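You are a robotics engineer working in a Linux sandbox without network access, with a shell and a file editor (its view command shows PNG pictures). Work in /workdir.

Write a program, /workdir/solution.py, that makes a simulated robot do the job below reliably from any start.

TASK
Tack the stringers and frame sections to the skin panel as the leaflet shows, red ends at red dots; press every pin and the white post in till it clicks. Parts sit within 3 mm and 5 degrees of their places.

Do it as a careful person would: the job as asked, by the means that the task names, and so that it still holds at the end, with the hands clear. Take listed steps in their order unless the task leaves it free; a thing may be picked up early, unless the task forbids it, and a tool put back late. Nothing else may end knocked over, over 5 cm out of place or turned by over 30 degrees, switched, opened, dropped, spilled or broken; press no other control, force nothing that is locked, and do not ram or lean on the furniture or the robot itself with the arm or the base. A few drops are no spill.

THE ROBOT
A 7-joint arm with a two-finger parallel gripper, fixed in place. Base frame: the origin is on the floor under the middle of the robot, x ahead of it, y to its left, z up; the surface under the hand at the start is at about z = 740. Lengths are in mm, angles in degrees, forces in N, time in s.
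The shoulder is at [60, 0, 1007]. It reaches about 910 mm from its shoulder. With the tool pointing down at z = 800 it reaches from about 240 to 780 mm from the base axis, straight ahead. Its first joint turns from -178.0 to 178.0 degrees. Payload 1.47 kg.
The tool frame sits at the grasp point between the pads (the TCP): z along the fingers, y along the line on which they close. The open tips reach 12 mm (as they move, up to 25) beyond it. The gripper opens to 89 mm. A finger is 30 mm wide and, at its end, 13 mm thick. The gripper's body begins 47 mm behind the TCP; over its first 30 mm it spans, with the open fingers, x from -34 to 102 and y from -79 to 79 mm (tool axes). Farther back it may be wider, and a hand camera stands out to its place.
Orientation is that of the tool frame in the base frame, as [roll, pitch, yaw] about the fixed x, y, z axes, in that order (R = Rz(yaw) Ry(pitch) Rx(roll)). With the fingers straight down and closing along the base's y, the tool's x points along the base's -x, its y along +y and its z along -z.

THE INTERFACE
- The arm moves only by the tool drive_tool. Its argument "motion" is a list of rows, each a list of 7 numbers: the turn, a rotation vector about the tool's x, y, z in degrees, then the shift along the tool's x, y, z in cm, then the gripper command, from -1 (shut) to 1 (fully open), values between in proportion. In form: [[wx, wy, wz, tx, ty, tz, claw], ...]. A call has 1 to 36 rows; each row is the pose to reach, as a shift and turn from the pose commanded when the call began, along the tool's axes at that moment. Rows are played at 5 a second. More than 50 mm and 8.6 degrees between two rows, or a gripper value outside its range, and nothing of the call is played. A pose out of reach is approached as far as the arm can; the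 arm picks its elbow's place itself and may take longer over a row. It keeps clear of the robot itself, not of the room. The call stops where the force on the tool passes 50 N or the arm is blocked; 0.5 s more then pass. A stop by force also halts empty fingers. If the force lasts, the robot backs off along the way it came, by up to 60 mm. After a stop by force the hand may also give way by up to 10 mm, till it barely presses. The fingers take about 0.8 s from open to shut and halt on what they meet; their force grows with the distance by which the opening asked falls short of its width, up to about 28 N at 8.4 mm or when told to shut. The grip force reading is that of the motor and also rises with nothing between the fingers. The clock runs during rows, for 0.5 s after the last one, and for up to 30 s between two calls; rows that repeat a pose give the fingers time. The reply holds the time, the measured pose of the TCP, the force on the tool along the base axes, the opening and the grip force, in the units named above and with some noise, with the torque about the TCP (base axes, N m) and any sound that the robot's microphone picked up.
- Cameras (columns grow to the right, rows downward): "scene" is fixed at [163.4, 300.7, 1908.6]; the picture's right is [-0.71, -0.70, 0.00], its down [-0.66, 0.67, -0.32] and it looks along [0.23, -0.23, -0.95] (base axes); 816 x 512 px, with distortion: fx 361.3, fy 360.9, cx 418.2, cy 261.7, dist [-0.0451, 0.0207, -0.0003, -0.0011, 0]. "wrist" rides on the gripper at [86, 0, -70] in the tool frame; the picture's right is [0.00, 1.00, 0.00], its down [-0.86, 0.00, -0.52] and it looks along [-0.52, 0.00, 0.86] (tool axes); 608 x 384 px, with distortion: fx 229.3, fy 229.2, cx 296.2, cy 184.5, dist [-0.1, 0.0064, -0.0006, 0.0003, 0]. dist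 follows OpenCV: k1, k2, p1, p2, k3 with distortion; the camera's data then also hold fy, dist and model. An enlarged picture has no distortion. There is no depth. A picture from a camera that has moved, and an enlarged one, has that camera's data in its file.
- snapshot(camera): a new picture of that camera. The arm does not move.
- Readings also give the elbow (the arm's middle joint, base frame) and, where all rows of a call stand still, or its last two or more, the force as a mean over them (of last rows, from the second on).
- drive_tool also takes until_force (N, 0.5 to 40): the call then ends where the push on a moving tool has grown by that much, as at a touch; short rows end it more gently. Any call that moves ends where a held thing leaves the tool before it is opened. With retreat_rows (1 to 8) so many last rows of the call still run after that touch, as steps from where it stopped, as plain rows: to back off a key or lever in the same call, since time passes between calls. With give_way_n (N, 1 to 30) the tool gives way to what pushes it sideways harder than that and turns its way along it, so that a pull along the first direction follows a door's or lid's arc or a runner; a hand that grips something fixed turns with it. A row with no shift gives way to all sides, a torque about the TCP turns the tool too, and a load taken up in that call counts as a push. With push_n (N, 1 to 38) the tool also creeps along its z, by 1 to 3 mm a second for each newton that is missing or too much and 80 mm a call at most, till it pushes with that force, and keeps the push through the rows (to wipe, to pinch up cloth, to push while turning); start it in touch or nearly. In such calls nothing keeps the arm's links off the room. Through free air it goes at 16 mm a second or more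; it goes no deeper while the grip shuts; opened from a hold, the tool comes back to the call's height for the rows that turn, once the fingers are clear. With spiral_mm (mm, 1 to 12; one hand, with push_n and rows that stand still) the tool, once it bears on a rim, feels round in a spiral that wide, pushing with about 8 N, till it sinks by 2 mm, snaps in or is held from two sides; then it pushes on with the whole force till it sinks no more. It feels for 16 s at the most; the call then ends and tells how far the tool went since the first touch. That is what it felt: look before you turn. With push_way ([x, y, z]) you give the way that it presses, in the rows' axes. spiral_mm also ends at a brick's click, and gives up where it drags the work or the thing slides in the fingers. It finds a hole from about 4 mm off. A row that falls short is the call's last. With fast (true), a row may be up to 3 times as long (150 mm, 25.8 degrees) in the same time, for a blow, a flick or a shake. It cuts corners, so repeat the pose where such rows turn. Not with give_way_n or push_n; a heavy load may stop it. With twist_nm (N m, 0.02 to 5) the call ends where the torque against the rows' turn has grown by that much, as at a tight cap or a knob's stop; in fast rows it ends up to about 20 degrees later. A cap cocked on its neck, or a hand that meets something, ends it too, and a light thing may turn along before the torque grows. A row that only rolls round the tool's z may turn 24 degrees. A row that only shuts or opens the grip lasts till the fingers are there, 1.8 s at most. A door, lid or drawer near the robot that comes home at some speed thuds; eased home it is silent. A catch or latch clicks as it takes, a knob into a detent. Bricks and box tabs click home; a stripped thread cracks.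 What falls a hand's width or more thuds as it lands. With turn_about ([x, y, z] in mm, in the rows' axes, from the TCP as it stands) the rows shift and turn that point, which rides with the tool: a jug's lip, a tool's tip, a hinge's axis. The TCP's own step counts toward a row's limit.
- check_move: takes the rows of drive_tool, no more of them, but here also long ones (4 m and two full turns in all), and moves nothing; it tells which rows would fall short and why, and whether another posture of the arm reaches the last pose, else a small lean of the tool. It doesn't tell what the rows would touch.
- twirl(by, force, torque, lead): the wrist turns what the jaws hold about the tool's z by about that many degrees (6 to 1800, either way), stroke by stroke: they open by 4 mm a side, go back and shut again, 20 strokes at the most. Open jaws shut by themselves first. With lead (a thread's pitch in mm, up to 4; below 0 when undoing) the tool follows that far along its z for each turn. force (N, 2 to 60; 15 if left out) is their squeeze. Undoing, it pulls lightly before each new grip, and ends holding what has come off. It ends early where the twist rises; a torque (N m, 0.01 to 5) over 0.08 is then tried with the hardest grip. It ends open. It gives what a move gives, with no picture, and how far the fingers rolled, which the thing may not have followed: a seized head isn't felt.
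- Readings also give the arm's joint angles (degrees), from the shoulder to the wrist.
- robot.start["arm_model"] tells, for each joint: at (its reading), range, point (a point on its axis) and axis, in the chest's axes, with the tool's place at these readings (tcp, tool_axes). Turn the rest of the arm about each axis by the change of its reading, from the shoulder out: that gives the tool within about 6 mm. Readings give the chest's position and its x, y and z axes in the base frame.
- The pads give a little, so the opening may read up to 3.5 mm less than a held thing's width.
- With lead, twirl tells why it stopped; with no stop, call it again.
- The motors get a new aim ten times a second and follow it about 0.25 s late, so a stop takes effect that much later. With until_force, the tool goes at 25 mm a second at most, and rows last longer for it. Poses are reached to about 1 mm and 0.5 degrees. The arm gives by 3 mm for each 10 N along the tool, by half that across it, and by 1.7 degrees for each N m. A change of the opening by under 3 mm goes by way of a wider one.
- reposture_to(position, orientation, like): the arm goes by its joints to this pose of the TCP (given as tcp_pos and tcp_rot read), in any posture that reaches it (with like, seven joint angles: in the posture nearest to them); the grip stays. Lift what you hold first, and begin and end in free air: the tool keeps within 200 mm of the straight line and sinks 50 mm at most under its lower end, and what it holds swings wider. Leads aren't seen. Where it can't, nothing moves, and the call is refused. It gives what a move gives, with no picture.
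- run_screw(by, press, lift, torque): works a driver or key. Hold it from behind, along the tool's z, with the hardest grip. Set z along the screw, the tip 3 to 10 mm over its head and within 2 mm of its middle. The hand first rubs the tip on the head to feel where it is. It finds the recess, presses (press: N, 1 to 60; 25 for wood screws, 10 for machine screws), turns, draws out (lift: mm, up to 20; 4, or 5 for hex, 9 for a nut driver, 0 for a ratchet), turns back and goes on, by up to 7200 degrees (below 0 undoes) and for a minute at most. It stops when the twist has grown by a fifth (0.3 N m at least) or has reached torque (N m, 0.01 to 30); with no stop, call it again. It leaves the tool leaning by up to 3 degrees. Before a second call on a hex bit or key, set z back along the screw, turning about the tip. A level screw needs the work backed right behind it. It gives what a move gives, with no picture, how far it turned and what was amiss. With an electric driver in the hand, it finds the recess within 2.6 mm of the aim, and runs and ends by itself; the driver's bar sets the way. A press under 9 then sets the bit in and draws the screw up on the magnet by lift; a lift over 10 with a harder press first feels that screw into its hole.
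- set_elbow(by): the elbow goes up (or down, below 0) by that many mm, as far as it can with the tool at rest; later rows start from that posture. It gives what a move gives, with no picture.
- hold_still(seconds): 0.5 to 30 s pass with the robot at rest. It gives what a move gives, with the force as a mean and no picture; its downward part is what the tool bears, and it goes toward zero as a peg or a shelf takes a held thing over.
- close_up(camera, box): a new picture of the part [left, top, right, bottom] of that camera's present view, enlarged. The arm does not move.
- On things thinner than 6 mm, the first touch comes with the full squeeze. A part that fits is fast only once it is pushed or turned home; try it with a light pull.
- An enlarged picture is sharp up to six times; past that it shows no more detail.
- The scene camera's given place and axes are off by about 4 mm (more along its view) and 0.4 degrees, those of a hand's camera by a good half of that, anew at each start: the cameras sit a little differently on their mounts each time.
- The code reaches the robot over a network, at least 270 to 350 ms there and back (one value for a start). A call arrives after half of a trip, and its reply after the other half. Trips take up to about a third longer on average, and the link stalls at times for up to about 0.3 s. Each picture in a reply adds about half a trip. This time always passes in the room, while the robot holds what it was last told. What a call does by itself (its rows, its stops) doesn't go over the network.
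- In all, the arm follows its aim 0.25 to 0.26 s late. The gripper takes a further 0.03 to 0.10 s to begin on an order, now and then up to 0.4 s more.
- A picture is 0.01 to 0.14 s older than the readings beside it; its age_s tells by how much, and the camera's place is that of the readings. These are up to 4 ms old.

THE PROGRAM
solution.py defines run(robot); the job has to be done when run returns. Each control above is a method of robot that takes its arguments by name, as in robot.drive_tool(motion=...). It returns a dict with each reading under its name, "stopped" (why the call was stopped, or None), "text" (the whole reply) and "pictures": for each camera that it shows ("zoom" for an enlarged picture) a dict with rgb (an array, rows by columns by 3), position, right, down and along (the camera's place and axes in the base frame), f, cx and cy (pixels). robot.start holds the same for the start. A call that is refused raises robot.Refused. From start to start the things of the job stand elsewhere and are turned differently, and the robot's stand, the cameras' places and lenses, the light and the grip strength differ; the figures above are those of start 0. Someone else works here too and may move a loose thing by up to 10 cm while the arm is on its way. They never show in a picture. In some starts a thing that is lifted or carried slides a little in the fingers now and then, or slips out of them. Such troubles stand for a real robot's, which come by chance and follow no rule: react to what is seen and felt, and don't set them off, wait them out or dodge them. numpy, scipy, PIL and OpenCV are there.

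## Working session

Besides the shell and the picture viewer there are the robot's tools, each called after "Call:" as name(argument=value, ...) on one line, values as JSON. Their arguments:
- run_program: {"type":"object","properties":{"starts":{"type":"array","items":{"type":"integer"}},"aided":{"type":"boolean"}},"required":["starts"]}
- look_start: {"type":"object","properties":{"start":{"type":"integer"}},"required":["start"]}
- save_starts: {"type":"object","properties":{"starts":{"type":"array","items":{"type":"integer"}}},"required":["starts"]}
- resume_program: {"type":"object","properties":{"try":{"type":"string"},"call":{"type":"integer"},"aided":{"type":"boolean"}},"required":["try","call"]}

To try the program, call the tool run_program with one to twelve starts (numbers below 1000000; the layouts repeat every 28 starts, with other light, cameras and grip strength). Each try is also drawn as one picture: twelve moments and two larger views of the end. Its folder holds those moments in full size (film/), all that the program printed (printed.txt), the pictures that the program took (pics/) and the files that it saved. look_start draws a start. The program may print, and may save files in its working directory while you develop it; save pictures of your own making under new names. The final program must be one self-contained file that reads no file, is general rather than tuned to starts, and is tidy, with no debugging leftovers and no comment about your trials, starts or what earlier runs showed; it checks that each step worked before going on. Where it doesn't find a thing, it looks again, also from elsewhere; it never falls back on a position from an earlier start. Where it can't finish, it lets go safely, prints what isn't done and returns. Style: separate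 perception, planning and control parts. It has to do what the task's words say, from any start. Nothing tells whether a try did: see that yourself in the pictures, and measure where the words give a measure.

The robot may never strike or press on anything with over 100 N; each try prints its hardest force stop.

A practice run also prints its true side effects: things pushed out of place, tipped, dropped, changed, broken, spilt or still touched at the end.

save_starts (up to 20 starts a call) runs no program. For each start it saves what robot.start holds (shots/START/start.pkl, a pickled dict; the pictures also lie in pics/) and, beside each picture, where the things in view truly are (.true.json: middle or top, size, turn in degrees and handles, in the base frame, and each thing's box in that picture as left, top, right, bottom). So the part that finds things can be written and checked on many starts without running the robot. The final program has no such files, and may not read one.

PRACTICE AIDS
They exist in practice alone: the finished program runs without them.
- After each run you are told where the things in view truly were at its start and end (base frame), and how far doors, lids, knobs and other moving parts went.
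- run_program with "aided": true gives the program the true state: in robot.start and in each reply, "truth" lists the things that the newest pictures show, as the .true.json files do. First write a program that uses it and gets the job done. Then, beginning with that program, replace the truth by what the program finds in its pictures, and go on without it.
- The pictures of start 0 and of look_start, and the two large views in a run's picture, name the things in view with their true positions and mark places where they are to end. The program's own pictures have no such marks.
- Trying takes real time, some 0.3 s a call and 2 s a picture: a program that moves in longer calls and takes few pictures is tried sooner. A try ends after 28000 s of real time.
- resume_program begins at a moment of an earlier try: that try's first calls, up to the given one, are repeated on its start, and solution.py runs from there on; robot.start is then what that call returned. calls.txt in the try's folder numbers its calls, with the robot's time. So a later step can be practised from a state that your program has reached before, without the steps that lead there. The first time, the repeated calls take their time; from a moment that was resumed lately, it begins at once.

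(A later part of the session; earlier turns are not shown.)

```bash
cd /workdir && wc -l src/* && cat dev/build.sh
```

```text
   178 src/00_head.py
   191 src/10_drawing.py
   137 src/20_view.py
    63 src/25_panel.py
   168 src/30_study.py
   114 src/32_bars.py
    69 src/33_toppled.py
   263 src/34_pins.py
   172 src/40_kinematics.py
   183 src/45_paths.py
   302 src/50_grasps.py
   135 src/55_righting.py
    94 src/57_shoving.py
   135 src/60_arm.py
   171 src/70_lookout.py
   366 src/75_hands.py
    86 src/80_job.py
  2827 total
#!/bin/bash
# build.sh [extra files...]: src/*.py + extras -> solution.py ; also dev/lib.py for offline use
cd /workdir; python3 - "$@" <<'P'
import glob,sys
j=lambda fs:'\n\n\n'.join(open(f).read().strip('\n') for f in fs)+'\n'
S=sorted(glob.glob('src/*.py')); open('dev/lib.py','w').write(j(S)); open('solution.py','w').write(j(S+sys.argv[1:]))
P
python3 -m py_compile solution.py && wc -l solution.py; python3 -m pyflakes solution.py 2>/dev/null | head
```

```bash
cd /workdir && cat src/00_head.py src/10_drawing.py src/80_job.py
```

```text
"""Tack two stringers and two frame sections to the skin panel, then set the white post.

Parts of this file: geometry, the drawing of the workpiece and its bench, perception,
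planning, control, and the job itself. Lengths are in mm, angles in radians unless a
name or a docstring says degrees, forces in N.
"""
import functools
import itertools
from dataclasses import dataclass

import cv2
import numpy as np
from scipy.optimize import least_squares
from scipy.spatial.transform import Rotation


class Trouble(Exception):
    """A step did not work; the caller may look again and retry."""


# ======================================================================================
# Geometry
# ======================================================================================

UP = np.array([0.0, 0.0, 1.0])
DEG = np.pi / 180


def unit(v):
    v = np.asarray(v, float)
    return v / (np.linalg.norm(v, axis=-1, keepdims=True) + 1e-12)


def heading(angle):
    """Level unit vectors at these bearings."""
    return np.stack([np.cos(angle), np.sin(angle), np.zeros_like(angle, float)], -1)


def bearing(v):
    return np.arctan2(v[1], v[0])


def wrap(angle):
    return (angle + np.pi) % (2 * np.pi) - np.pi


def angle_between(a, b):
    return np.arccos(np.clip(np.dot(unit(a), unit(b)), -1, 1))


def rot_x(angle):
    return turn(np.asarray(angle, float)[..., None] * [1, 0, 0])


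def rot_y(angle):
    a = np.asarray(angle, float)
    c, s, o, i = np.cos(a), np.sin(a), np.zeros_like(a), np.ones_like(a)
    return np.stack([c, o, s, o, i, o, -s, o, c], -1).reshape(a.shape + (3, 3))


def rot_z(angle):
    a = np.asarray(angle, float)
    c, s, o, i = np.cos(a), np.sin(a), np.zeros_like(a), np.ones_like(a)
    return np.stack([c, -s, o, s, c, o, o, o, i], -1).reshape(a.shape + (3, 3))


def turn(rotvec):
    return Rotation.from_rotvec(rotvec).as_matrix()


def turn_between(a, b):
    """The least turn that takes direction a to direction b."""
    axis = np.cross(a, b)
    return turn(unit(axis) * np.arctan2(np.linalg.norm(axis), np.dot(a, b)))


def attitude(facing, tilt=0.0):
    """Tool axes with the fingers down and the camera toward a bearing, then raised by tilt."""
    return rot_z(facing) @ rot_y(-tilt) @ np.diag([1.0, -1.0, -1.0])


class Pose:
    """A place p and axes R (columns). Calling it maps local points to the parent frame."""

    def __init__(self, p=(0, 0, 0), R=None):
        self.p = np.array(p, float)
        self.R = np.eye(3) if R is None else np.array(R, float)

    def __call__(self, points):
        return np.asarray(points, float) @ self.R.T + self.p

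    def __matmul__(self, other):
        return Pose(self(other.p), self.R @ other.R)

    def local(self, points):
        return (np.asarray(points, float) - self.p) @ self.R

    def inverse(self):
        return Pose(-self.p @ self.R, self.R.T)

    def shifted(self, by):
        return Pose(self.p + by, self.R)

    def raised(self, by):
        return self.shifted(UP * by)

    def nudged(self, step):
        """Shifted by step[:3] and turned by step[3:], both along its own axes."""
        return self @ Pose(step[:3], turn(step[3:6]))

    def offset(self, other):
        """Shift and rotation vector from this pose to another, along its own axes."""
        return self.local(other.p), Rotation.from_matrix(self.R.T @ other.R).as_rotvec()

    def aligned(self, other):
        """Moved to another pose's place and x axis, without rolling about that axis."""
        return Pose(other.p, turn_between(self.axis, other.axis) @ self.R)

    @property
    def axis(self):
        return self.R[:, 0]

    @property
    def roll(self):
        return np.arctan2(self.R[2, 1], self.R[2, 2])


def pose_along(p, axis):
    """A pose with its x along axis and its y level."""
    x = unit(axis)
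    y = unit(np.cross(UP, x)) if abs(x[2]) < 0.9999 else np.array([0.0, 1.0, 0.0])
    y = unit(y - x * (x @ y))
    return Pose(p, np.column_stack([x, y, np.cross(x, y)]))


@dataclass
class Solid:
    """A box, or a cylinder along its x, by its middle and half sizes."""
    pose: Pose
    half: np.ndarray
    round: bool = False

    def at(self, pose):
        return Solid(pose @ self.pose, self.half, self.round)

    def corners(self):
        """Points whose convex hull is the solid."""
        if self.round:
            a = np.arange(12) * np.pi / 6
            shape = [(x, y, z) for x in (-1, 1) for y, z in zip(np.cos(a), np.sin(a))]
        else:
            shape = list(itertools.product((-1, 1), repeat=3))
        return self.pose(np.array(shape) * self.half)

    def surface(self, step=12.0):
        """Points on the faces of the box round it."""
        return self.pose(shell(*[(-half, half) for half in self.half], step))


def box(x, y, z):
    """A box from its spans."""
    spans = np.array([x, y, z], float)
    return Solid(Pose(spans.mean(1)), np.ptp(spans, axis=1) / 2)


def rod(x, radius):
    return Solid(Pose([np.mean(x), 0, 0]), np.array([np.ptp(x) / 2, radius, radius]), True)


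def shell(x, y, z, step):
    """Points on the faces of a box given by its spans."""
    axes = [np.linspace(a, b, int(np.ceil(abs(b - a) / step)) + 1) for a, b in (x, y, z)]
    grid = np.stack(np.meshgrid(*axes, indexing="ij"), -1)
    inner = np.zeros(grid.shape[:3], bool)
    inner[1:-1, 1:-1, 1:-1] = True
    return grid[~inner]


# ======================================================================================
# The drawing: parts, panel and bench
# ======================================================================================
# Panel frame: origin in the middle of the skin, x toward the leaflet, y to the left.

@dataclass(eq=False)
class PinKind:
    """A turned part. Its x runs from the head to the point; outline lists (x, radius)."""
    name: str
    outline: list
    shoulder: float
    solids: list
    holes: list
    seat: float
    droop: float
    rack_holes: list

    @property
    def head(self):
        return self.outline[0][0]

    @property
    def point(self):
        return self.outline[-1][0]

    @property
    def radius(self):
        return max(r for _, r in self.outline)

    @property
    def shank(self):
        return self.point - self.shoulder

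    def hull(self):
        """Points all over its thick part."""
        stations = np.linspace(self.head + 0.5, self.shoulder - 0.5, 11)
        return np.array([(s, r * np.cos(a), r * np.sin(a)) for a in np.arange(12) * np.pi / 6
                         for s, r in zip(stations, np.interp(stations, *np.array(self.outline).T))])

    @property
    def places(self):
        return [Pose([x, y, self.seat + self.shoulder], rot_y(np.pi / 2)) for x, y in self.holes]

    @property
    def rack_places(self):
        return [Pose([x, y, RACK_Z + self.shoulder], rot_y(np.pi / 2)) for x, y in self.rack_holes]

    def lying(self, spot, direction):
        """Its middle and axis at rest on a level surface, where its point droops a little."""
        height = self.radius + (self.head + 8) * self.droop
        return spot + height * UP, unit(unit(direction * [1, 1, 0]) - self.droop * UP)


@dataclass(eq=False)
class BarKind:
    """A Z-section. Its x runs along its holes, away from the red end; y is toward the web.

    Besides upright it can rest on its side, or like a roof, at the given rolls about its x.
    At its stations the fingers find the whole section.
    """
    name: str
    half_length: float
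    height: float
    flange: float
    edge: float
    web: tuple
    lip: float
    feet: list
    holes: list
    places: list
    stations: tuple
    side_roll: float
    roof_roll: float

    @property
    def solids(self):
        along = (-self.half_length, self.half_length)
        return ([box(foot, (self.edge, self.web[1]), (0, self.flange)) for foot in self.feet]
                + [box(along, self.web, (0, self.height)),
                   box(along, (self.web[0], self.lip), (self.height - 3, self.height))])

    def hull(self):
        """Points all over it."""
        return np.vstack([solid.surface() for solid in self.solids])

    @property
    def section(self):
        """The corners of its cross-section, from the flange's edge round to its top."""
        return np.array([(0, self.edge, 0), (0, self.web[1], 0), (0, self.lip, self.height - 2),
                         (0, self.lip, self.height), (0, self.web[0], self.height),
                         (0, self.edge, self.flange)], float)

    @property
    def slices(self):
        """(stations, corners) of the full section, and of what is left of it over the arches."""
        full = np.concatenate([np.linspace(a + 16, b - 10, int(b - a) // 22) for a, b in self.feet])
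        arches = [(a[1] + b[0]) / 2 + s for a, b in zip(self.feet, self.feet[1:]) for s in (-5, 5)]
        rail = np.vstack([self.section[2:5], [(0, y, ARCH_HEIGHT) for y in self.web]])
        return [(full, self.section)] + [(np.array(arches), rail)] * bool(arches)

    @property
    def spine(self):
        """The y midway between the two faces that the fingers grip."""
        return (self.web[0] + self.lip) / 2

    @property
    def cap(self):
        """The middle of the top of the red end."""
        return np.array([7 - self.half_length, self.spine, self.height])


def tack_pin(name, shank, holes, seat):
    outline = [(-25, 6.5), (-24.5, 7), (-21, 7), (-20, 6), (7, 6), (11, 4.5),
               (11, shank), (20.5, shank), (25, 0.5)]
    solids = [rod((-25, -21), 7), rod((-21, 11), 6), rod((11, 25), shank)]
    rack_holes = [(x, y) for y in (385, -385) for x in range(-105, 106, 42)]
    return PinKind(name, outline, 11, solids, holes, seat, 0.048, rack_holes)


STRINGER = BarKind("stringer", 160, 22, 2, -8.5, (9, 12), 18.7, [(-160, 160)],
                   [(-150, 3.2), (-120, 2.6), (0, 2.6), (120, 2.6), (150, 3.2)],
                   [Pose([x, 0, 0], rot_z(-np.pi / 2)) for x in (50, -50)],
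                   (0, 20, -20, 40, -40), -73 * DEG, 133 * DEG)
FRAME = BarKind("frame section", 115, 40, 2.5, -11, (19, 22), 29,
                [(-115, -64), (-26.5, 36.5), (73, 115)],
                [(-108, 3.3), (-88, 3.4), (0, 3.4), (88, 3.4), (108, 3.3)],
                [Pose([0, y, 0]) for y in (65, -65)], (5, -10, 20), -79 * DEG, 129 * DEG)
ARCH_HEIGHT = 26
GOLD = tack_pin("gold pin", 2.0, [(x, y) for x in (50, -50) for y in (120, 0, -120)],
                STRINGER.flange)
BLACK = tack_pin("black pin", 2.8, [(x, y) for y in (65, -65) for x in (88, 0, -88)],
                 FRAME.flange)
POST = PinKind("white post",
               [(-21, 8.5), (-20.5, 9), (-18, 9), (-15.5, 6.5), (3.5, 6.5), (5.5, 9), (9, 9),
                (9, 2.9), (17, 2.9), (21, 1)],
               9, [rod((-21, -17), 9), rod((-17, 5), 6.5), rod((5, 9), 9), rod((9, 21), 2.9)],
               [(0, 130)], 0.0, 0.0, [(-135, -270)])
PIN_KINDS = (GOLD, BLACK, POST)
ORDER = (STRINGER, GOLD, FRAME, BLACK, POST)

SKIN_HOLES = np.array([(x, y, 0) for kind in PIN_KINDS for x, y in kind.holes], float)
RED_DOTS = np.array([(50, 165, 0), (-50, 165, 0), (-121, 65, 0), (-121, -65, 0)], float)
DOWELS = [place([kind.holes[end][0], 0, 0])
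          for kind in (STRINGER, FRAME) for place in kind.places for end in (0, -1)]
SKIN_HALF = (125, 175)
BENCH_Z, RACK_Z = -22.0, -4.0
BENCH_X, BENCH_Y = (-200, 470), (-650, 650)
NOMINAL_BENCH_HEIGHT = 740.0

PANEL_BASE = box((-131, 131), (-181, 181), (BENCH_Z, 0))
RACKS = [box((-125, 125), (y - 18, y + 18), (BENCH_Z, RACK_Z)) for y in (385, -385)] + [
    box((-151, -119), (-286, -254), (BENCH_Z, RACK_Z))]
LEAFLET_HALF_WIDTH = 210
LEAFLET_SLOPE = Pose(R=rot_y(35 * DEG))
LEAFLET = box((-3, 300), (-214, 214), (-2, 335)).at(LEAFLET_SLOPE)
LEAFLET_ZONE = box((0, 320), (-320, 320), (0, 350)).at(Pose([225, 0, BENCH_Z]) @ LEAFLET_SLOPE)
SURROUNDINGS = [
    box((325, 460), (-585, -445), (BENCH_Z, BENCH_Z + 40)),
    box((335, 460), (410, 560), (BENCH_Z, BENCH_Z + 60)),
    box((480, 900), (-2000, 2000), (BENCH_Z, 1500)),
    box((-200, 480), (720, 1500), (BENCH_Z, 80)),
    box((-200, 480), (-1500, -720), (BENCH_Z, 80))]


ROUGH_SCORE = 0.3


@dataclass(eq=False)
class Thing:
    """A part somewhere on the bench; its score tells how well its pose fits the pictures."""
    kind: object
    pose: Pose
    score: float = 1.0
    placed: bool = False

    @property
    def solids(self):
        return [solid.at(self.pose) for solid in self.kind.solids]

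    @property
    def corners(self):
        return np.vstack([solid.corners() for solid in self.solids])

    @property
    def upright(self):
        """Whether a bar is known to stand flat on its flange."""
        return self.score > ROUGH_SCORE and self.pose.R[2, 2] > 1 - 1e-9


# ======================================================================================
# The job
# ======================================================================================

class Job:
    """The leaflet's steps in their order, each tried again until it has worked."""

    def __init__(self, robot):
        self.arm, self.bench = Arm(robot), Bench()
        self.lookout = Lookout(self.arm, self.bench)
        self.hand = Hand(self.arm, self.bench, self.lookout)

    def work(self):
        self.lookout.locate_panel()
        self.lookout.survey()
        for kind in ORDER:
            step = BarStep if isinstance(kind, BarKind) else PinStep
            for place in kind.places:
                self.fill(step(self.hand, kind, self.bench.panel @ place))

    def finish(self):
        """Leave the hand empty and well clear of the work."""
        self.hand.let_go()
        self.hand.rise(max(0.0, self.bench.top + 220 - self.arm.pose.p[2]))

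    def undone(self):
        return [f"{self.bench.lacks(kind)} x {kind.name}" for kind in ORDER if self.bench.lacks(kind)]

    def fill(self, step):
        """Do a step with one part after another, looking the bench over when none is left.

        A spot where things went wrong twice is tried again only after the next look round.
        """
        earlier = len(self.bench.misses)
        for round_ in range(5):
            if round_:
                self.lookout.survey()
            for _ in range(10):
                things = [thing for thing in self.bench.of(step.kind, placed=False)
                          if self.bench.misses_at(thing, earlier) < 2 + round_]
                if not things:
                    break
                if self.attempt(step, min(things, key=step.rank)):
                    return
        raise Trouble(f"a {step.kind.name} could not be set")

    def attempt(self, step, thing):
        """Do a step with a part, and tidy up after it if it fails. Returns whether it worked."""
        spot, known = thing.pose.p, len(self.bench.of(step.kind, placed=False))
        try:
            step.carry_out(thing)
            return True
        except Trouble as trouble:
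            print("Trying again:", trouble)
            note('TROUBLE', str(trouble))
            self.bench.misses.append(spot)
            self.recover(trouble, step.place.p)
        if len(self.bench.of(step.kind, placed=False)) < min(known, self.bench.lacks(step.kind)):
            self.lookout.survey()
        return False

    def recover(self, trouble, spot):
        """Empty the hand, then look where a thing went missing, or else at the given spot."""
        for _ in range(3):
            if isinstance(trouble, Missing):
                self.bench.forget(trouble.thing)
                spot = trouble.thing.pose.p
            try:
                self.hand.put_away()
                return self.lookout.search(spot)
            except Trouble as further:
                note('FURTHER', str(further))
                trouble = further
        if self.hand.held is not None:
            raise trouble


def run(robot):
    job = Job(robot)
    try:
        job.work()
    except (Trouble, robot.Refused) as trouble:
        print("Stopped:", trouble)
    finally:
        job.finish()
    print("Not done: " + ", ".join(job.undone()) if job.undone() else "All parts are set.")
```

```bash
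cd /workdir && cat src/75_hands.py src/60_arm.py
```

```text
# ======================================================================================
# Control: taking up, carrying and setting down
# ======================================================================================

EMPTY_GAP = 1.0


class Hand:
    """Handles one thing at a time, and checks each step by sight and touch."""

    def __init__(self, arm, bench, lookout):
        self.arm, self.bench, self.lookout = arm, bench, lookout
        self.held = self.hold = self.as_gripped = None

    def planner(self, thing):
        planner = BarPlanner if isinstance(thing.kind, BarKind) else PinPlanner
        return planner(self.arm.kin, self.bench, thing)

    def hover(self, visit):
        """Go to the hover above a visit, with whatever is held."""
        load = None
        if self.held is not None:
            load = self.hold.part(np.vstack([solid.surface() for solid in self.held.kind.solids]))
        planner = Planner(self.arm.kin, self.bench.obstacles([self.held]), load)
        if not self.arm.travel(planner, hover_over(visit.pose), visit.posture):
            raise Trouble("no free way to the next place")
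        self.arm.settle()
        self.check_grip()

    def check_grip(self):
        if self.held is not None and self.arm.gap < EMPTY_GAP:
            thing, self.held, self.hold = self.held, None, None
            thing.pose = Pose([*self.arm.pose.p[:2], self.bench.top], thing.pose.R)
            raise Missing(thing, "has left the fingers")

    def approach(self, pose):
        """Go down to a pose in what should be free air."""
        stopped = self.arm.slide(pose, 15, until_force=10)
        self.check_grip()
        if not stopped:
            self.arm.trim()

    def lower(self, pose, force, step=3.0, tries=4):
        """Go gently down to a pose, or till something resists. Returns the height left."""
        for _ in range(tries):
            before = self.arm.pose.p[2]
            stopped = self.arm.slide(pose, step, until_force=force)
            self.check_grip()
            left = self.arm.pose.p[2] - pose.p[2]
            if before - self.arm.pose.p[2] < 1.0 if stopped else left < 0.8:
                break
        return left

    def rise(self, by=HOVER):
        goal = self.arm.aim.raised(by)
        if self.arm.slide(goal, 15) and self.arm.gap < EMPTY_GAP:
            self.arm.slide(goal, 15)

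    def take(self, thing, hold, visit):
        """Take a thing up in a planned hold."""
        self.arm.grip(visit.opening)
        self.hover(visit)
        self.lookout.confirm(thing)
        pose = hold.tool(thing.pose)
        self.approach(entry(pose))
        if self.lower(pose, 4, 4) > 1.5:
            self.give_up(thing, visit)
        self.lift(thing, hold, visit)

    def lift(self, thing, hold, visit):
        """Shut the fingers on a thing that is between them, and raise it."""
        self.arm.grip(0)
        note('grip', self.arm.gap)
        if not max(hold.width - 4.5, EMPTY_GAP) < self.arm.gap < hold.width + 3:
            self.give_up(thing, visit)
        self.held, self.hold = thing, hold
        if isinstance(thing.kind, PinKind):
            self.as_gripped = self.lookout.in_hand(hold)
        self.rise()
        self.check_grip()

    def give_up(self, thing, visit):
        self.bench.failed_grips.append(visit.pose)
        self.arm.grip(visit.opening)
        self.arm.slide(entry(self.arm.aim), 15)
        self.rise(HOVER - ENTRY)
        raise Missing(thing, "was not gripped")

    def release(self, pose, opening):
        """Open the fingers, note that the held thing has this pose, and take the hand clear."""
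        lower_finger_sinks = (opening - self.arm.gap) / 2 * abs(self.arm.aim.R[2, 1])
        self.arm.slide(self.arm.aim.raised(1.3 * lower_finger_sinks), 4, opening, rest=2)
        self.held.pose = pose
        self.held = self.hold = None
        if abs(self.arm.aim.R[2, 1]) > 0.5:
            self.arm.slide(withdrawn(self.arm.aim), 5, until_force=12)
        self.rise()

    def lay_down(self):
        """Lay the held thing down on a free spot, where it is easy to take up again."""
        pose, visit = self.planner(self.held).laying(self.hold, self.arm.joints)
        if visit is None:
            raise Trouble("no free spot on the bench")
        self.hover(visit)
        self.approach(visit.pose.raised(ENTRY))
        self.lower(visit.pose.raised(-visit.shortfall), 3)
        self.release(pose, visit.opening)

    def shove(self, thing):
        """Move a thing a little over the surface, to where it can be taken up."""
        arm = self.arm
        shove = ShovePlanner(arm.kin, self.bench, thing).shoving(arm.joints)
        if shove is None:
            raise Trouble(f"a {thing.kind.name} cannot be gripped where it lies")
        visit = shove.visit
        note('shove', visit.opening, *(shove.stroke @ self.bench.panel.R)[:2])
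        self.bench.failed_grips.append(visit.pose)
        arm.grip(visit.opening)
        self.hover(visit)
        self.approach(entry(visit.pose))
        if visit.opening:
            if self.lower(visit.pose, 4, 4) > 1.5:
                self.give_up(thing, visit)
            arm.grip(0)
            start = arm.aim.raised(0.5)
        else:
            touch = self.lower(visit.pose.raised(-4), 3, 2, tries=2) - 4
            if abs(touch) > 3:
                self.give_up(thing, visit)
            start = visit.pose.raised(touch - 1.5)
            arm.slide(start, 2, until_force=15)
        note(arm.gap, arm.force[2])
        arm.slide(start.shifted(shove.stroke), 3, until_force=15)
        note(arm.gap, *arm.force)
        arm.grip(visit.opening)
        self.rise()
        thing.pose = shove.result

    def put_away(self):
        """Lift the hand from among the things and empty it, after a step that did not work."""
        missing = self.bench.top + 110 - self.arm.pose.p[2]
        if missing > 0:
            self.rise(missing)
        self.check_grip()
        if self.held is not None:
            self.lay_down()

    def let_go(self):
        """Set down whatever is held, straight below if there is no better spot."""
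        try:
            self.put_away()
        except Trouble:
            if self.held is not None:
                below = self.arm.aim.raised(self.bench.top + 20 - self.arm.aim.p[2])
                self.arm.slide(below, 15, until_force=4)
                self.release(self.arm.pose @ self.hold.part, self.hold.width + RELEASE_PLAY)


class BarStep:
    """Brings a stringer or a frame section to one place on the skin."""

    def __init__(self, hand, kind, place):
        self.hand, self.kind, self.place = hand, kind, place
        self.arm, self.bench, self.lookout = hand.arm, hand.bench, hand.lookout

    def rank(self, bar):
        """Lower for the bar to take first: one that has fallen may be in the way."""
        return (0.4 * self.bench.misses_at(bar) + bar.upright
                + np.linalg.norm(bar.pose.p - self.place.p) / 1000)

    def carry_out(self, bar):
        for _ in range(7):
            self.lookout.inspect_bar(bar)
            note('\n' + self.kind.name[:5], *self.bench.panel.local(bar.pose.p).round().astype(int), 'roll', bar.pose.roll / DEG, 'pitch', bar.pose.axis[2] / DEG, int(100 * bar.score))
            planner = self.hand.planner(bar)
            if bar.upright:
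                def placing_cost(hold):
                    visit = planner.placing(hold, self.place)
                    return visit.cost if visit else np.inf
                hold, visit = planner.best_taking(bar_holds(self.kind), self.arm.joints, placing_cost)
                if hold is not None:
                    self.hand.take(bar, hold, visit)
                    return self.seat(bar)
            if not self.rock(bar, planner) and not self.tip(bar, planner):
                self.salvage(bar, planner)
        raise Trouble(f"a {self.kind.name} does not stand up")

    def seat(self, bar):
        """Lower the held bar on its dowels."""
        hand, arm = self.hand, self.arm
        visit = hand.planner(bar).placing(hand.hold, self.place, arm.joints)
        hand.hover(visit)
        hand.approach(entry(visit.pose))
        left = hand.lower(visit.pose.raised(-3), 10) - 3
        note('bar', left)
        if left > 2:
            arm.slide(arm.aim, rest=3, push_n=12, spiral_mm=4)
            found = Pose([*arm.pose.p[:2], visit.pose.p[2]], visit.pose.R)
            left = hand.lower(found.raised(-3), 10) - 3
            note('spiral', left)
        if left > 2:
            raise Trouble(f"a {self.kind.name} does not go over its dowels")
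        hand.release(self.place, visit.opening)
        self.lookout.confirm(bar)
        bar.pose, bar.placed = self.place, True

    def rock(self, bar, planner):
        """Rock a bar that lies on its side onto its flange. Returns False if it is not so."""
        visit, arc = planner.rocking(self.arm.joints)
        if visit is None:
            return False
        note('rock')
        self.arm.grip(0)
        self.hand.hover(visit)
        self.hand.approach(visit.pose.raised(5))
        if not self.arm.slide(visit.pose.raised(-4), 2, until_force=3):
            raise Missing(bar)
        pressing = self.arm.pose.p[2] - visit.pose.p[2] - 1.2
        for pose in arc:
            self.arm.slide(pose.raised(pressing), 3, until_force=20)
        self.hand.rise()
        heel = self.kind.section[1]
        bar.pose = pose_along(bar.pose(heel), bar.pose.axis) @ Pose(-heel)
        return True

    def tip(self, bar, planner):
        """Tip a bar that lies like a roof, and lay it on its side. Returns False if it is not so."""
        hold, visit = planner.tipping(self.arm.joints)
        if visit is None:
            return False
        note('tip')
        arm = self.arm
        arm.grip(visit.opening)
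        self.hand.hover(visit)
        self.hand.approach(visit.pose.raised(4))
        if not arm.slide(visit.pose.raised(-4), 2, until_force=2):
            self.hand.give_up(bar, visit)
        touch, outward = Pose(arm.pose.p, visit.pose.R), unit(np.cross(bar.pose.axis, UP))
        for down, out in ((4, 0.5), (7.5, 2.5)):
            arm.slide(touch.shifted(out * outward - down * UP), 2, until_force=20)
        arm.slide(arm.aim.raised(2), 3, hold.width + 4, rest=3)
        self.hand.lift(bar, hold, visit)
        self.hand.lay_down()
        return True

    def salvage(self, bar, planner):
        """Carry a bar to a free spot, in whatever hold it allows."""
        hold, visit = planner.best_taking(salvage_holds(self.kind), self.arm.joints)
        if hold is None:
            return self.hand.shove(bar)
        note('salvage', np.arctan2(*-hold.part.R[2, 1:]) / DEG, hold.cost, visit.cost)
        self.hand.take(bar, hold, visit)
        self.hand.lay_down()


class PinStep:
    """Brings a pin or the post to one hole, and presses it home."""

    FEELING_PATTERN = ((0, 0), (2.3, 0), (-2.3, 0), (0, 2), (0, -2))
    PRESSES = ((0.25, 20), (0.5, 28), (0.0, 36))

    def __init__(self, hand, kind, place):
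        self.hand, self.kind, self.place = hand, kind, place
        self.arm, self.bench, self.lookout = hand.arm, hand.bench, hand.lookout
        self.routes = PinRoutes(hand.arm.kin, hand.bench, kind, place)

    def stands_in_place(self, pin):
        return np.linalg.norm((pin.pose.p - self.place.p)[:2]) < 4 and pin.pose.axis[2] < -0.98

    def rank(self, pin):
        """Lower for the pin to take first: one on the panel, else one that is easy to set."""
        if self.stands_in_place(pin):
            return -9
        leg = self.routes.next_leg(pin, self.arm.joints)
        in_the_way = self.bench.level_under(pin.pose.p) > self.bench.top
        return ((leg.carries / 2 + (leg.hold.cost + leg.taking.cost) / 10 if leg else 6)
                + 0.6 * self.bench.misses_at(pin) + 2 * (pin.score < 0.6) - 2 * in_the_way)

    def carry_out(self, pin):
        for _ in range(7):
            pin = self.lookout.inspect_pin(pin)
            if self.stands_in_place(pin) and not self.bench.misses_at(pin):
                note('\nstands')
                return self.press(pin)
            leg = self.routes.next_leg(pin, self.arm.joints)
            note('\n' + self.kind.name[:5], *self.bench.panel.local(pin.pose.p).round().astype(int), int(100 * pin.score), 'XDRS'[leg.carries if leg else 0], *([leg.hold.cost, leg.taking.cost, leg.taking.opening] if leg else []))
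            if leg is None:
                self.hand.shove(pin)
                continue
            self.hand.take(pin, leg.hold, leg.taking)
            if leg.goal is None:
                self.hand.lay_down()
                continue
            self.insert(pin, leg.goal)
            if leg.goal is self.place:
                return self.press(pin)
        raise Trouble(f"a {self.kind.name} does not stay where it is put")

    def check_hold(self, in_hole=False):
        """Check that the held pin still sits as it was gripped; a hole hides its point.

        Returns the view of it.
        """
        hand = self.hand
        view = self.lookout.in_hand(hand.hold)
        slide, swing, head, point = movement_in_hand(hand.as_gripped, view, self.kind, hand.hold.part)
        note('m', slide, swing / DEG, int(100 * head), int(100 * point))
        if in_hole:
            steady = head > 0.2 and abs(slide) < 4.5
        else:
            steady = min(head, point) > 0.22 and abs(slide) < 2.5 and abs(swing) < 4.5 * DEG
        if not steady:
            raise Trouble(f"a {self.kind.name} has moved in the fingers")
        return view

    def insert(self, pin, goal):
        """Feel the held pin into a hole, and leave it standing there."""
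        hand = self.hand
        visit = hand.planner(pin).setting(hand.hold, goal, self.arm.joints)
        if visit is None:
            raise Trouble(f"no room to set a {self.kind.name}")
        hand.hover(visit)
        self.arm.heard = ""
        ahead = unit(visit.pose.axis * [1, 1, 0])
        for along, across in self.FEELING_PATTERN:
            skew = skew_in_hand(self.check_hold(), self.kind, hand.hold.part)
            pose = visit.pose.shifted(along * ahead + (across - skew) * visit.pose.R[:, 1])
            hand.approach(pose.raised(self.kind.shank + 5 - visit.shortfall))
            left = visit.shortfall + hand.lower(pose, 6, 2, tries=2)
            note('in', left, visit.shortfall, skew)
            if left < 8.5:
                left = visit.shortfall + hand.lower(pose, 6, 2, tries=1) if left > 6.5 else left
                self.check_hold(in_hole=True)
                return hand.release(goal.raised(max(left, 0)), visit.opening)
            self.arm.slide(pose.raised(HOVER), 15)
        raise Trouble(f"a {self.kind.name} does not find its hole")

    def press(self, pin):
        """Press on the head of the pin that stands in the hole, till it clicks.

        Under load the arm yields outward, so the press slants inward to keep the pin upright.
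        """
        hand, arm = self.hand, self.arm
        visit = hand.planner(pin).pressing(self.place, arm.joints)
        if visit is None:
            raise Trouble(f"no room to press a {self.kind.name}")
        arm.grip(0)
        hand.hover(visit)
        contact, inward = visit.pose.raised(4), -unit(visit.pose.p * [1, 1, 0])
        for slant, force in self.PRESSES:
            way = slant * inward - UP
            hand.approach(contact.shifted(-8 * way))
            for _ in range(2):
                arm.slide(contact.shifted(18 * way), 2, until_force=force)
                arm.settle()
                left = arm.pose.p[2] - visit.pose.p[2]
                note('press', left, arm.heard)
                home = abs(left) < (3 if "snap" in arm.heard else 1)
                if home or left < 0:
                    hand.rise()
                    if not home:
                        raise Missing(pin, "is not in its hole")
                    pin.pose, pin.placed = self.place, True
                    return
            hand.rise(12)
        raise Trouble(f"a {self.kind.name} does not click")
# ======================================================================================
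# Control: the arm, the gripper and the hand camera
# ======================================================================================

class Arm:
    """Moves the robot and keeps track of where it has been told to be."""

    def __init__(self, robot):
        self.robot = robot
        self.kin = Kinematics(robot.start)
        self.reading = robot.start
        self.aim = self.pose
        self.opening = self.gap
        self.heard = ""

    @property
    def pose(self):
        angles = Rotation.from_euler("xyz", self.reading["tcp_rot"], degrees=True)
        return Pose(self.reading["tcp_pos"], angles.as_matrix())

    @property
    def joints(self):
        return np.radians(self.reading["joint angles"])

    @property
    def gap(self):
        return self.reading["finger_gap"]

    @property
    def force(self):
        return np.array(self.reading.get("mean force") or self.reading["contact_force"])

    def _note(self, reply):
        self.reading = reply
        self.heard += str(reply.get("heard") or "")
        return reply["stopped"]

    def _rows(self, goal, step, opening):
        shift, twist = self.aim.offset(goal)
        count = int(max(np.linalg.norm(shift) / step, np.linalg.norm(twist) / (7 * DEG))) + 1
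        count = min(count, 32)
        claw = float(np.clip((opening + 0.3) / 44.4 - 1, -1, 1)) if opening > 0 else -1.0
        return [[*(twist * t / DEG).tolist(), *(shift * t / 10).tolist(), claw]
                for t in np.arange(1, count + 1) / count]

    def can_slide(self, goal):
        reply = self.robot.check_move(motion=self._rows(goal, 20, self.opening))
        return not reply.get("would fall short")

    def slide(self, goal, step=30.0, opening=None, rest=0, **options):
        """Move the tool straight to a pose. Returns why it stopped early, or None."""
        if opening is not None:
            self.opening = opening
        rows = self._rows(goal, step, self.opening)
        stopped = self._note(self.robot.drive_tool(motion=rows + rows[-1:] * rest, **options))
        astray = np.linalg.norm(self.pose.p - goal.p) > 2.5 and np.linalg.norm(self.force) < 3
        self.aim = self.pose if stopped or astray or "push_n" in options else goal
        return stopped

    def trim(self):
        """Take out what the tool still lacks of its aim."""
        goal = self.aim
        shift, twist = self.pose.offset(goal)
        if np.linalg.norm(shift) > 0.7 or np.linalg.norm(twist) > 0.3 * DEG:
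            self.slide(goal, rest=1)

    def way(self, direction):
        """A direction in the axes of the rows."""
        return (direction @ self.aim.R).tolist()

    def settle(self):
        self._note(self.robot.hold_still(seconds=0.5))

    def grip(self, opening):
        self.slide(self.aim, opening=opening, rest=1)

    def hop(self, q, pose=None):
        """Go by the joints to a posture. Returns False if the robot refuses."""
        pose = pose or self.kin.tool(q)
        try:
            stopped = self._note(self.robot.reposture_to(
                position=pose.p.tolist(), like=np.degrees(q).tolist(),
                orientation=Rotation.from_matrix(pose.R).as_euler("xyz", degrees=True).tolist()))
        except self.robot.Refused:
            return False
        self.aim = self.pose if stopped else pose
        if stopped:
            raise Trouble(f"a move was stopped: {stopped}")
        return True

    def travel(self, planner, pose, q):
        """Go through free air to a pose and posture. Returns whether the arm got there."""
        path = planner.path(self.joints, q) or []
        refusals = 0
        while path and refusals < 4:
            if abs(path[0] - self.joints).max() > 150 * DEG:
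                path.insert(0, (self.joints + path[0]) / 2)
            elif self.hop(path[0], pose if len(path) == 1 else None):
                path.pop(0)
                if not path:
                    return True
            else:
                refusals += 1
                if abs(path[0] - self.joints).max() < 25 * DEG:
                    self.kin.refused.append(path[0])
                    break
                path.insert(0, (self.joints + path[0]) / 2)
        return False


class HandCamera:
    """Takes enlarged pictures with the wrist camera, placed by the tool's own readings."""

    def __init__(self, arm):
        self.arm = arm
        self.lens = arm.robot.start["pictures"]["wrist"]
        self.mount = arm.pose.inverse() @ View(self.lens).camera
        self.correction = Pose()

    def shoot(self, points):
        """A picture just wide enough for these points."""
        self.arm.settle()
        whole = View(self.lens)
        whole.camera = self.arm.pose @ self.mount
        size = np.array(whole.rgb.shape[1::-1], float)
        seen = np.clip(whole.project(points), 0, size)
        low, high = seen.min(0), seen.max(0)
        half = size / 2 * np.clip(((high - low) / size).max(), 1 / 6, 1)
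        middle = np.clip((low + high) / 2, half, size - half)
        corners = np.r_[np.ceil(middle - half), np.floor(middle + half)].astype(int)
        reply = self.arm.robot.close_up(camera="wrist", box=corners.tolist())
        picture = dict(reply["pictures"]["zoom"], position=whole.camera.p)
        return View(picture, self.correction, self.arm.pose, self.arm.gap)
```

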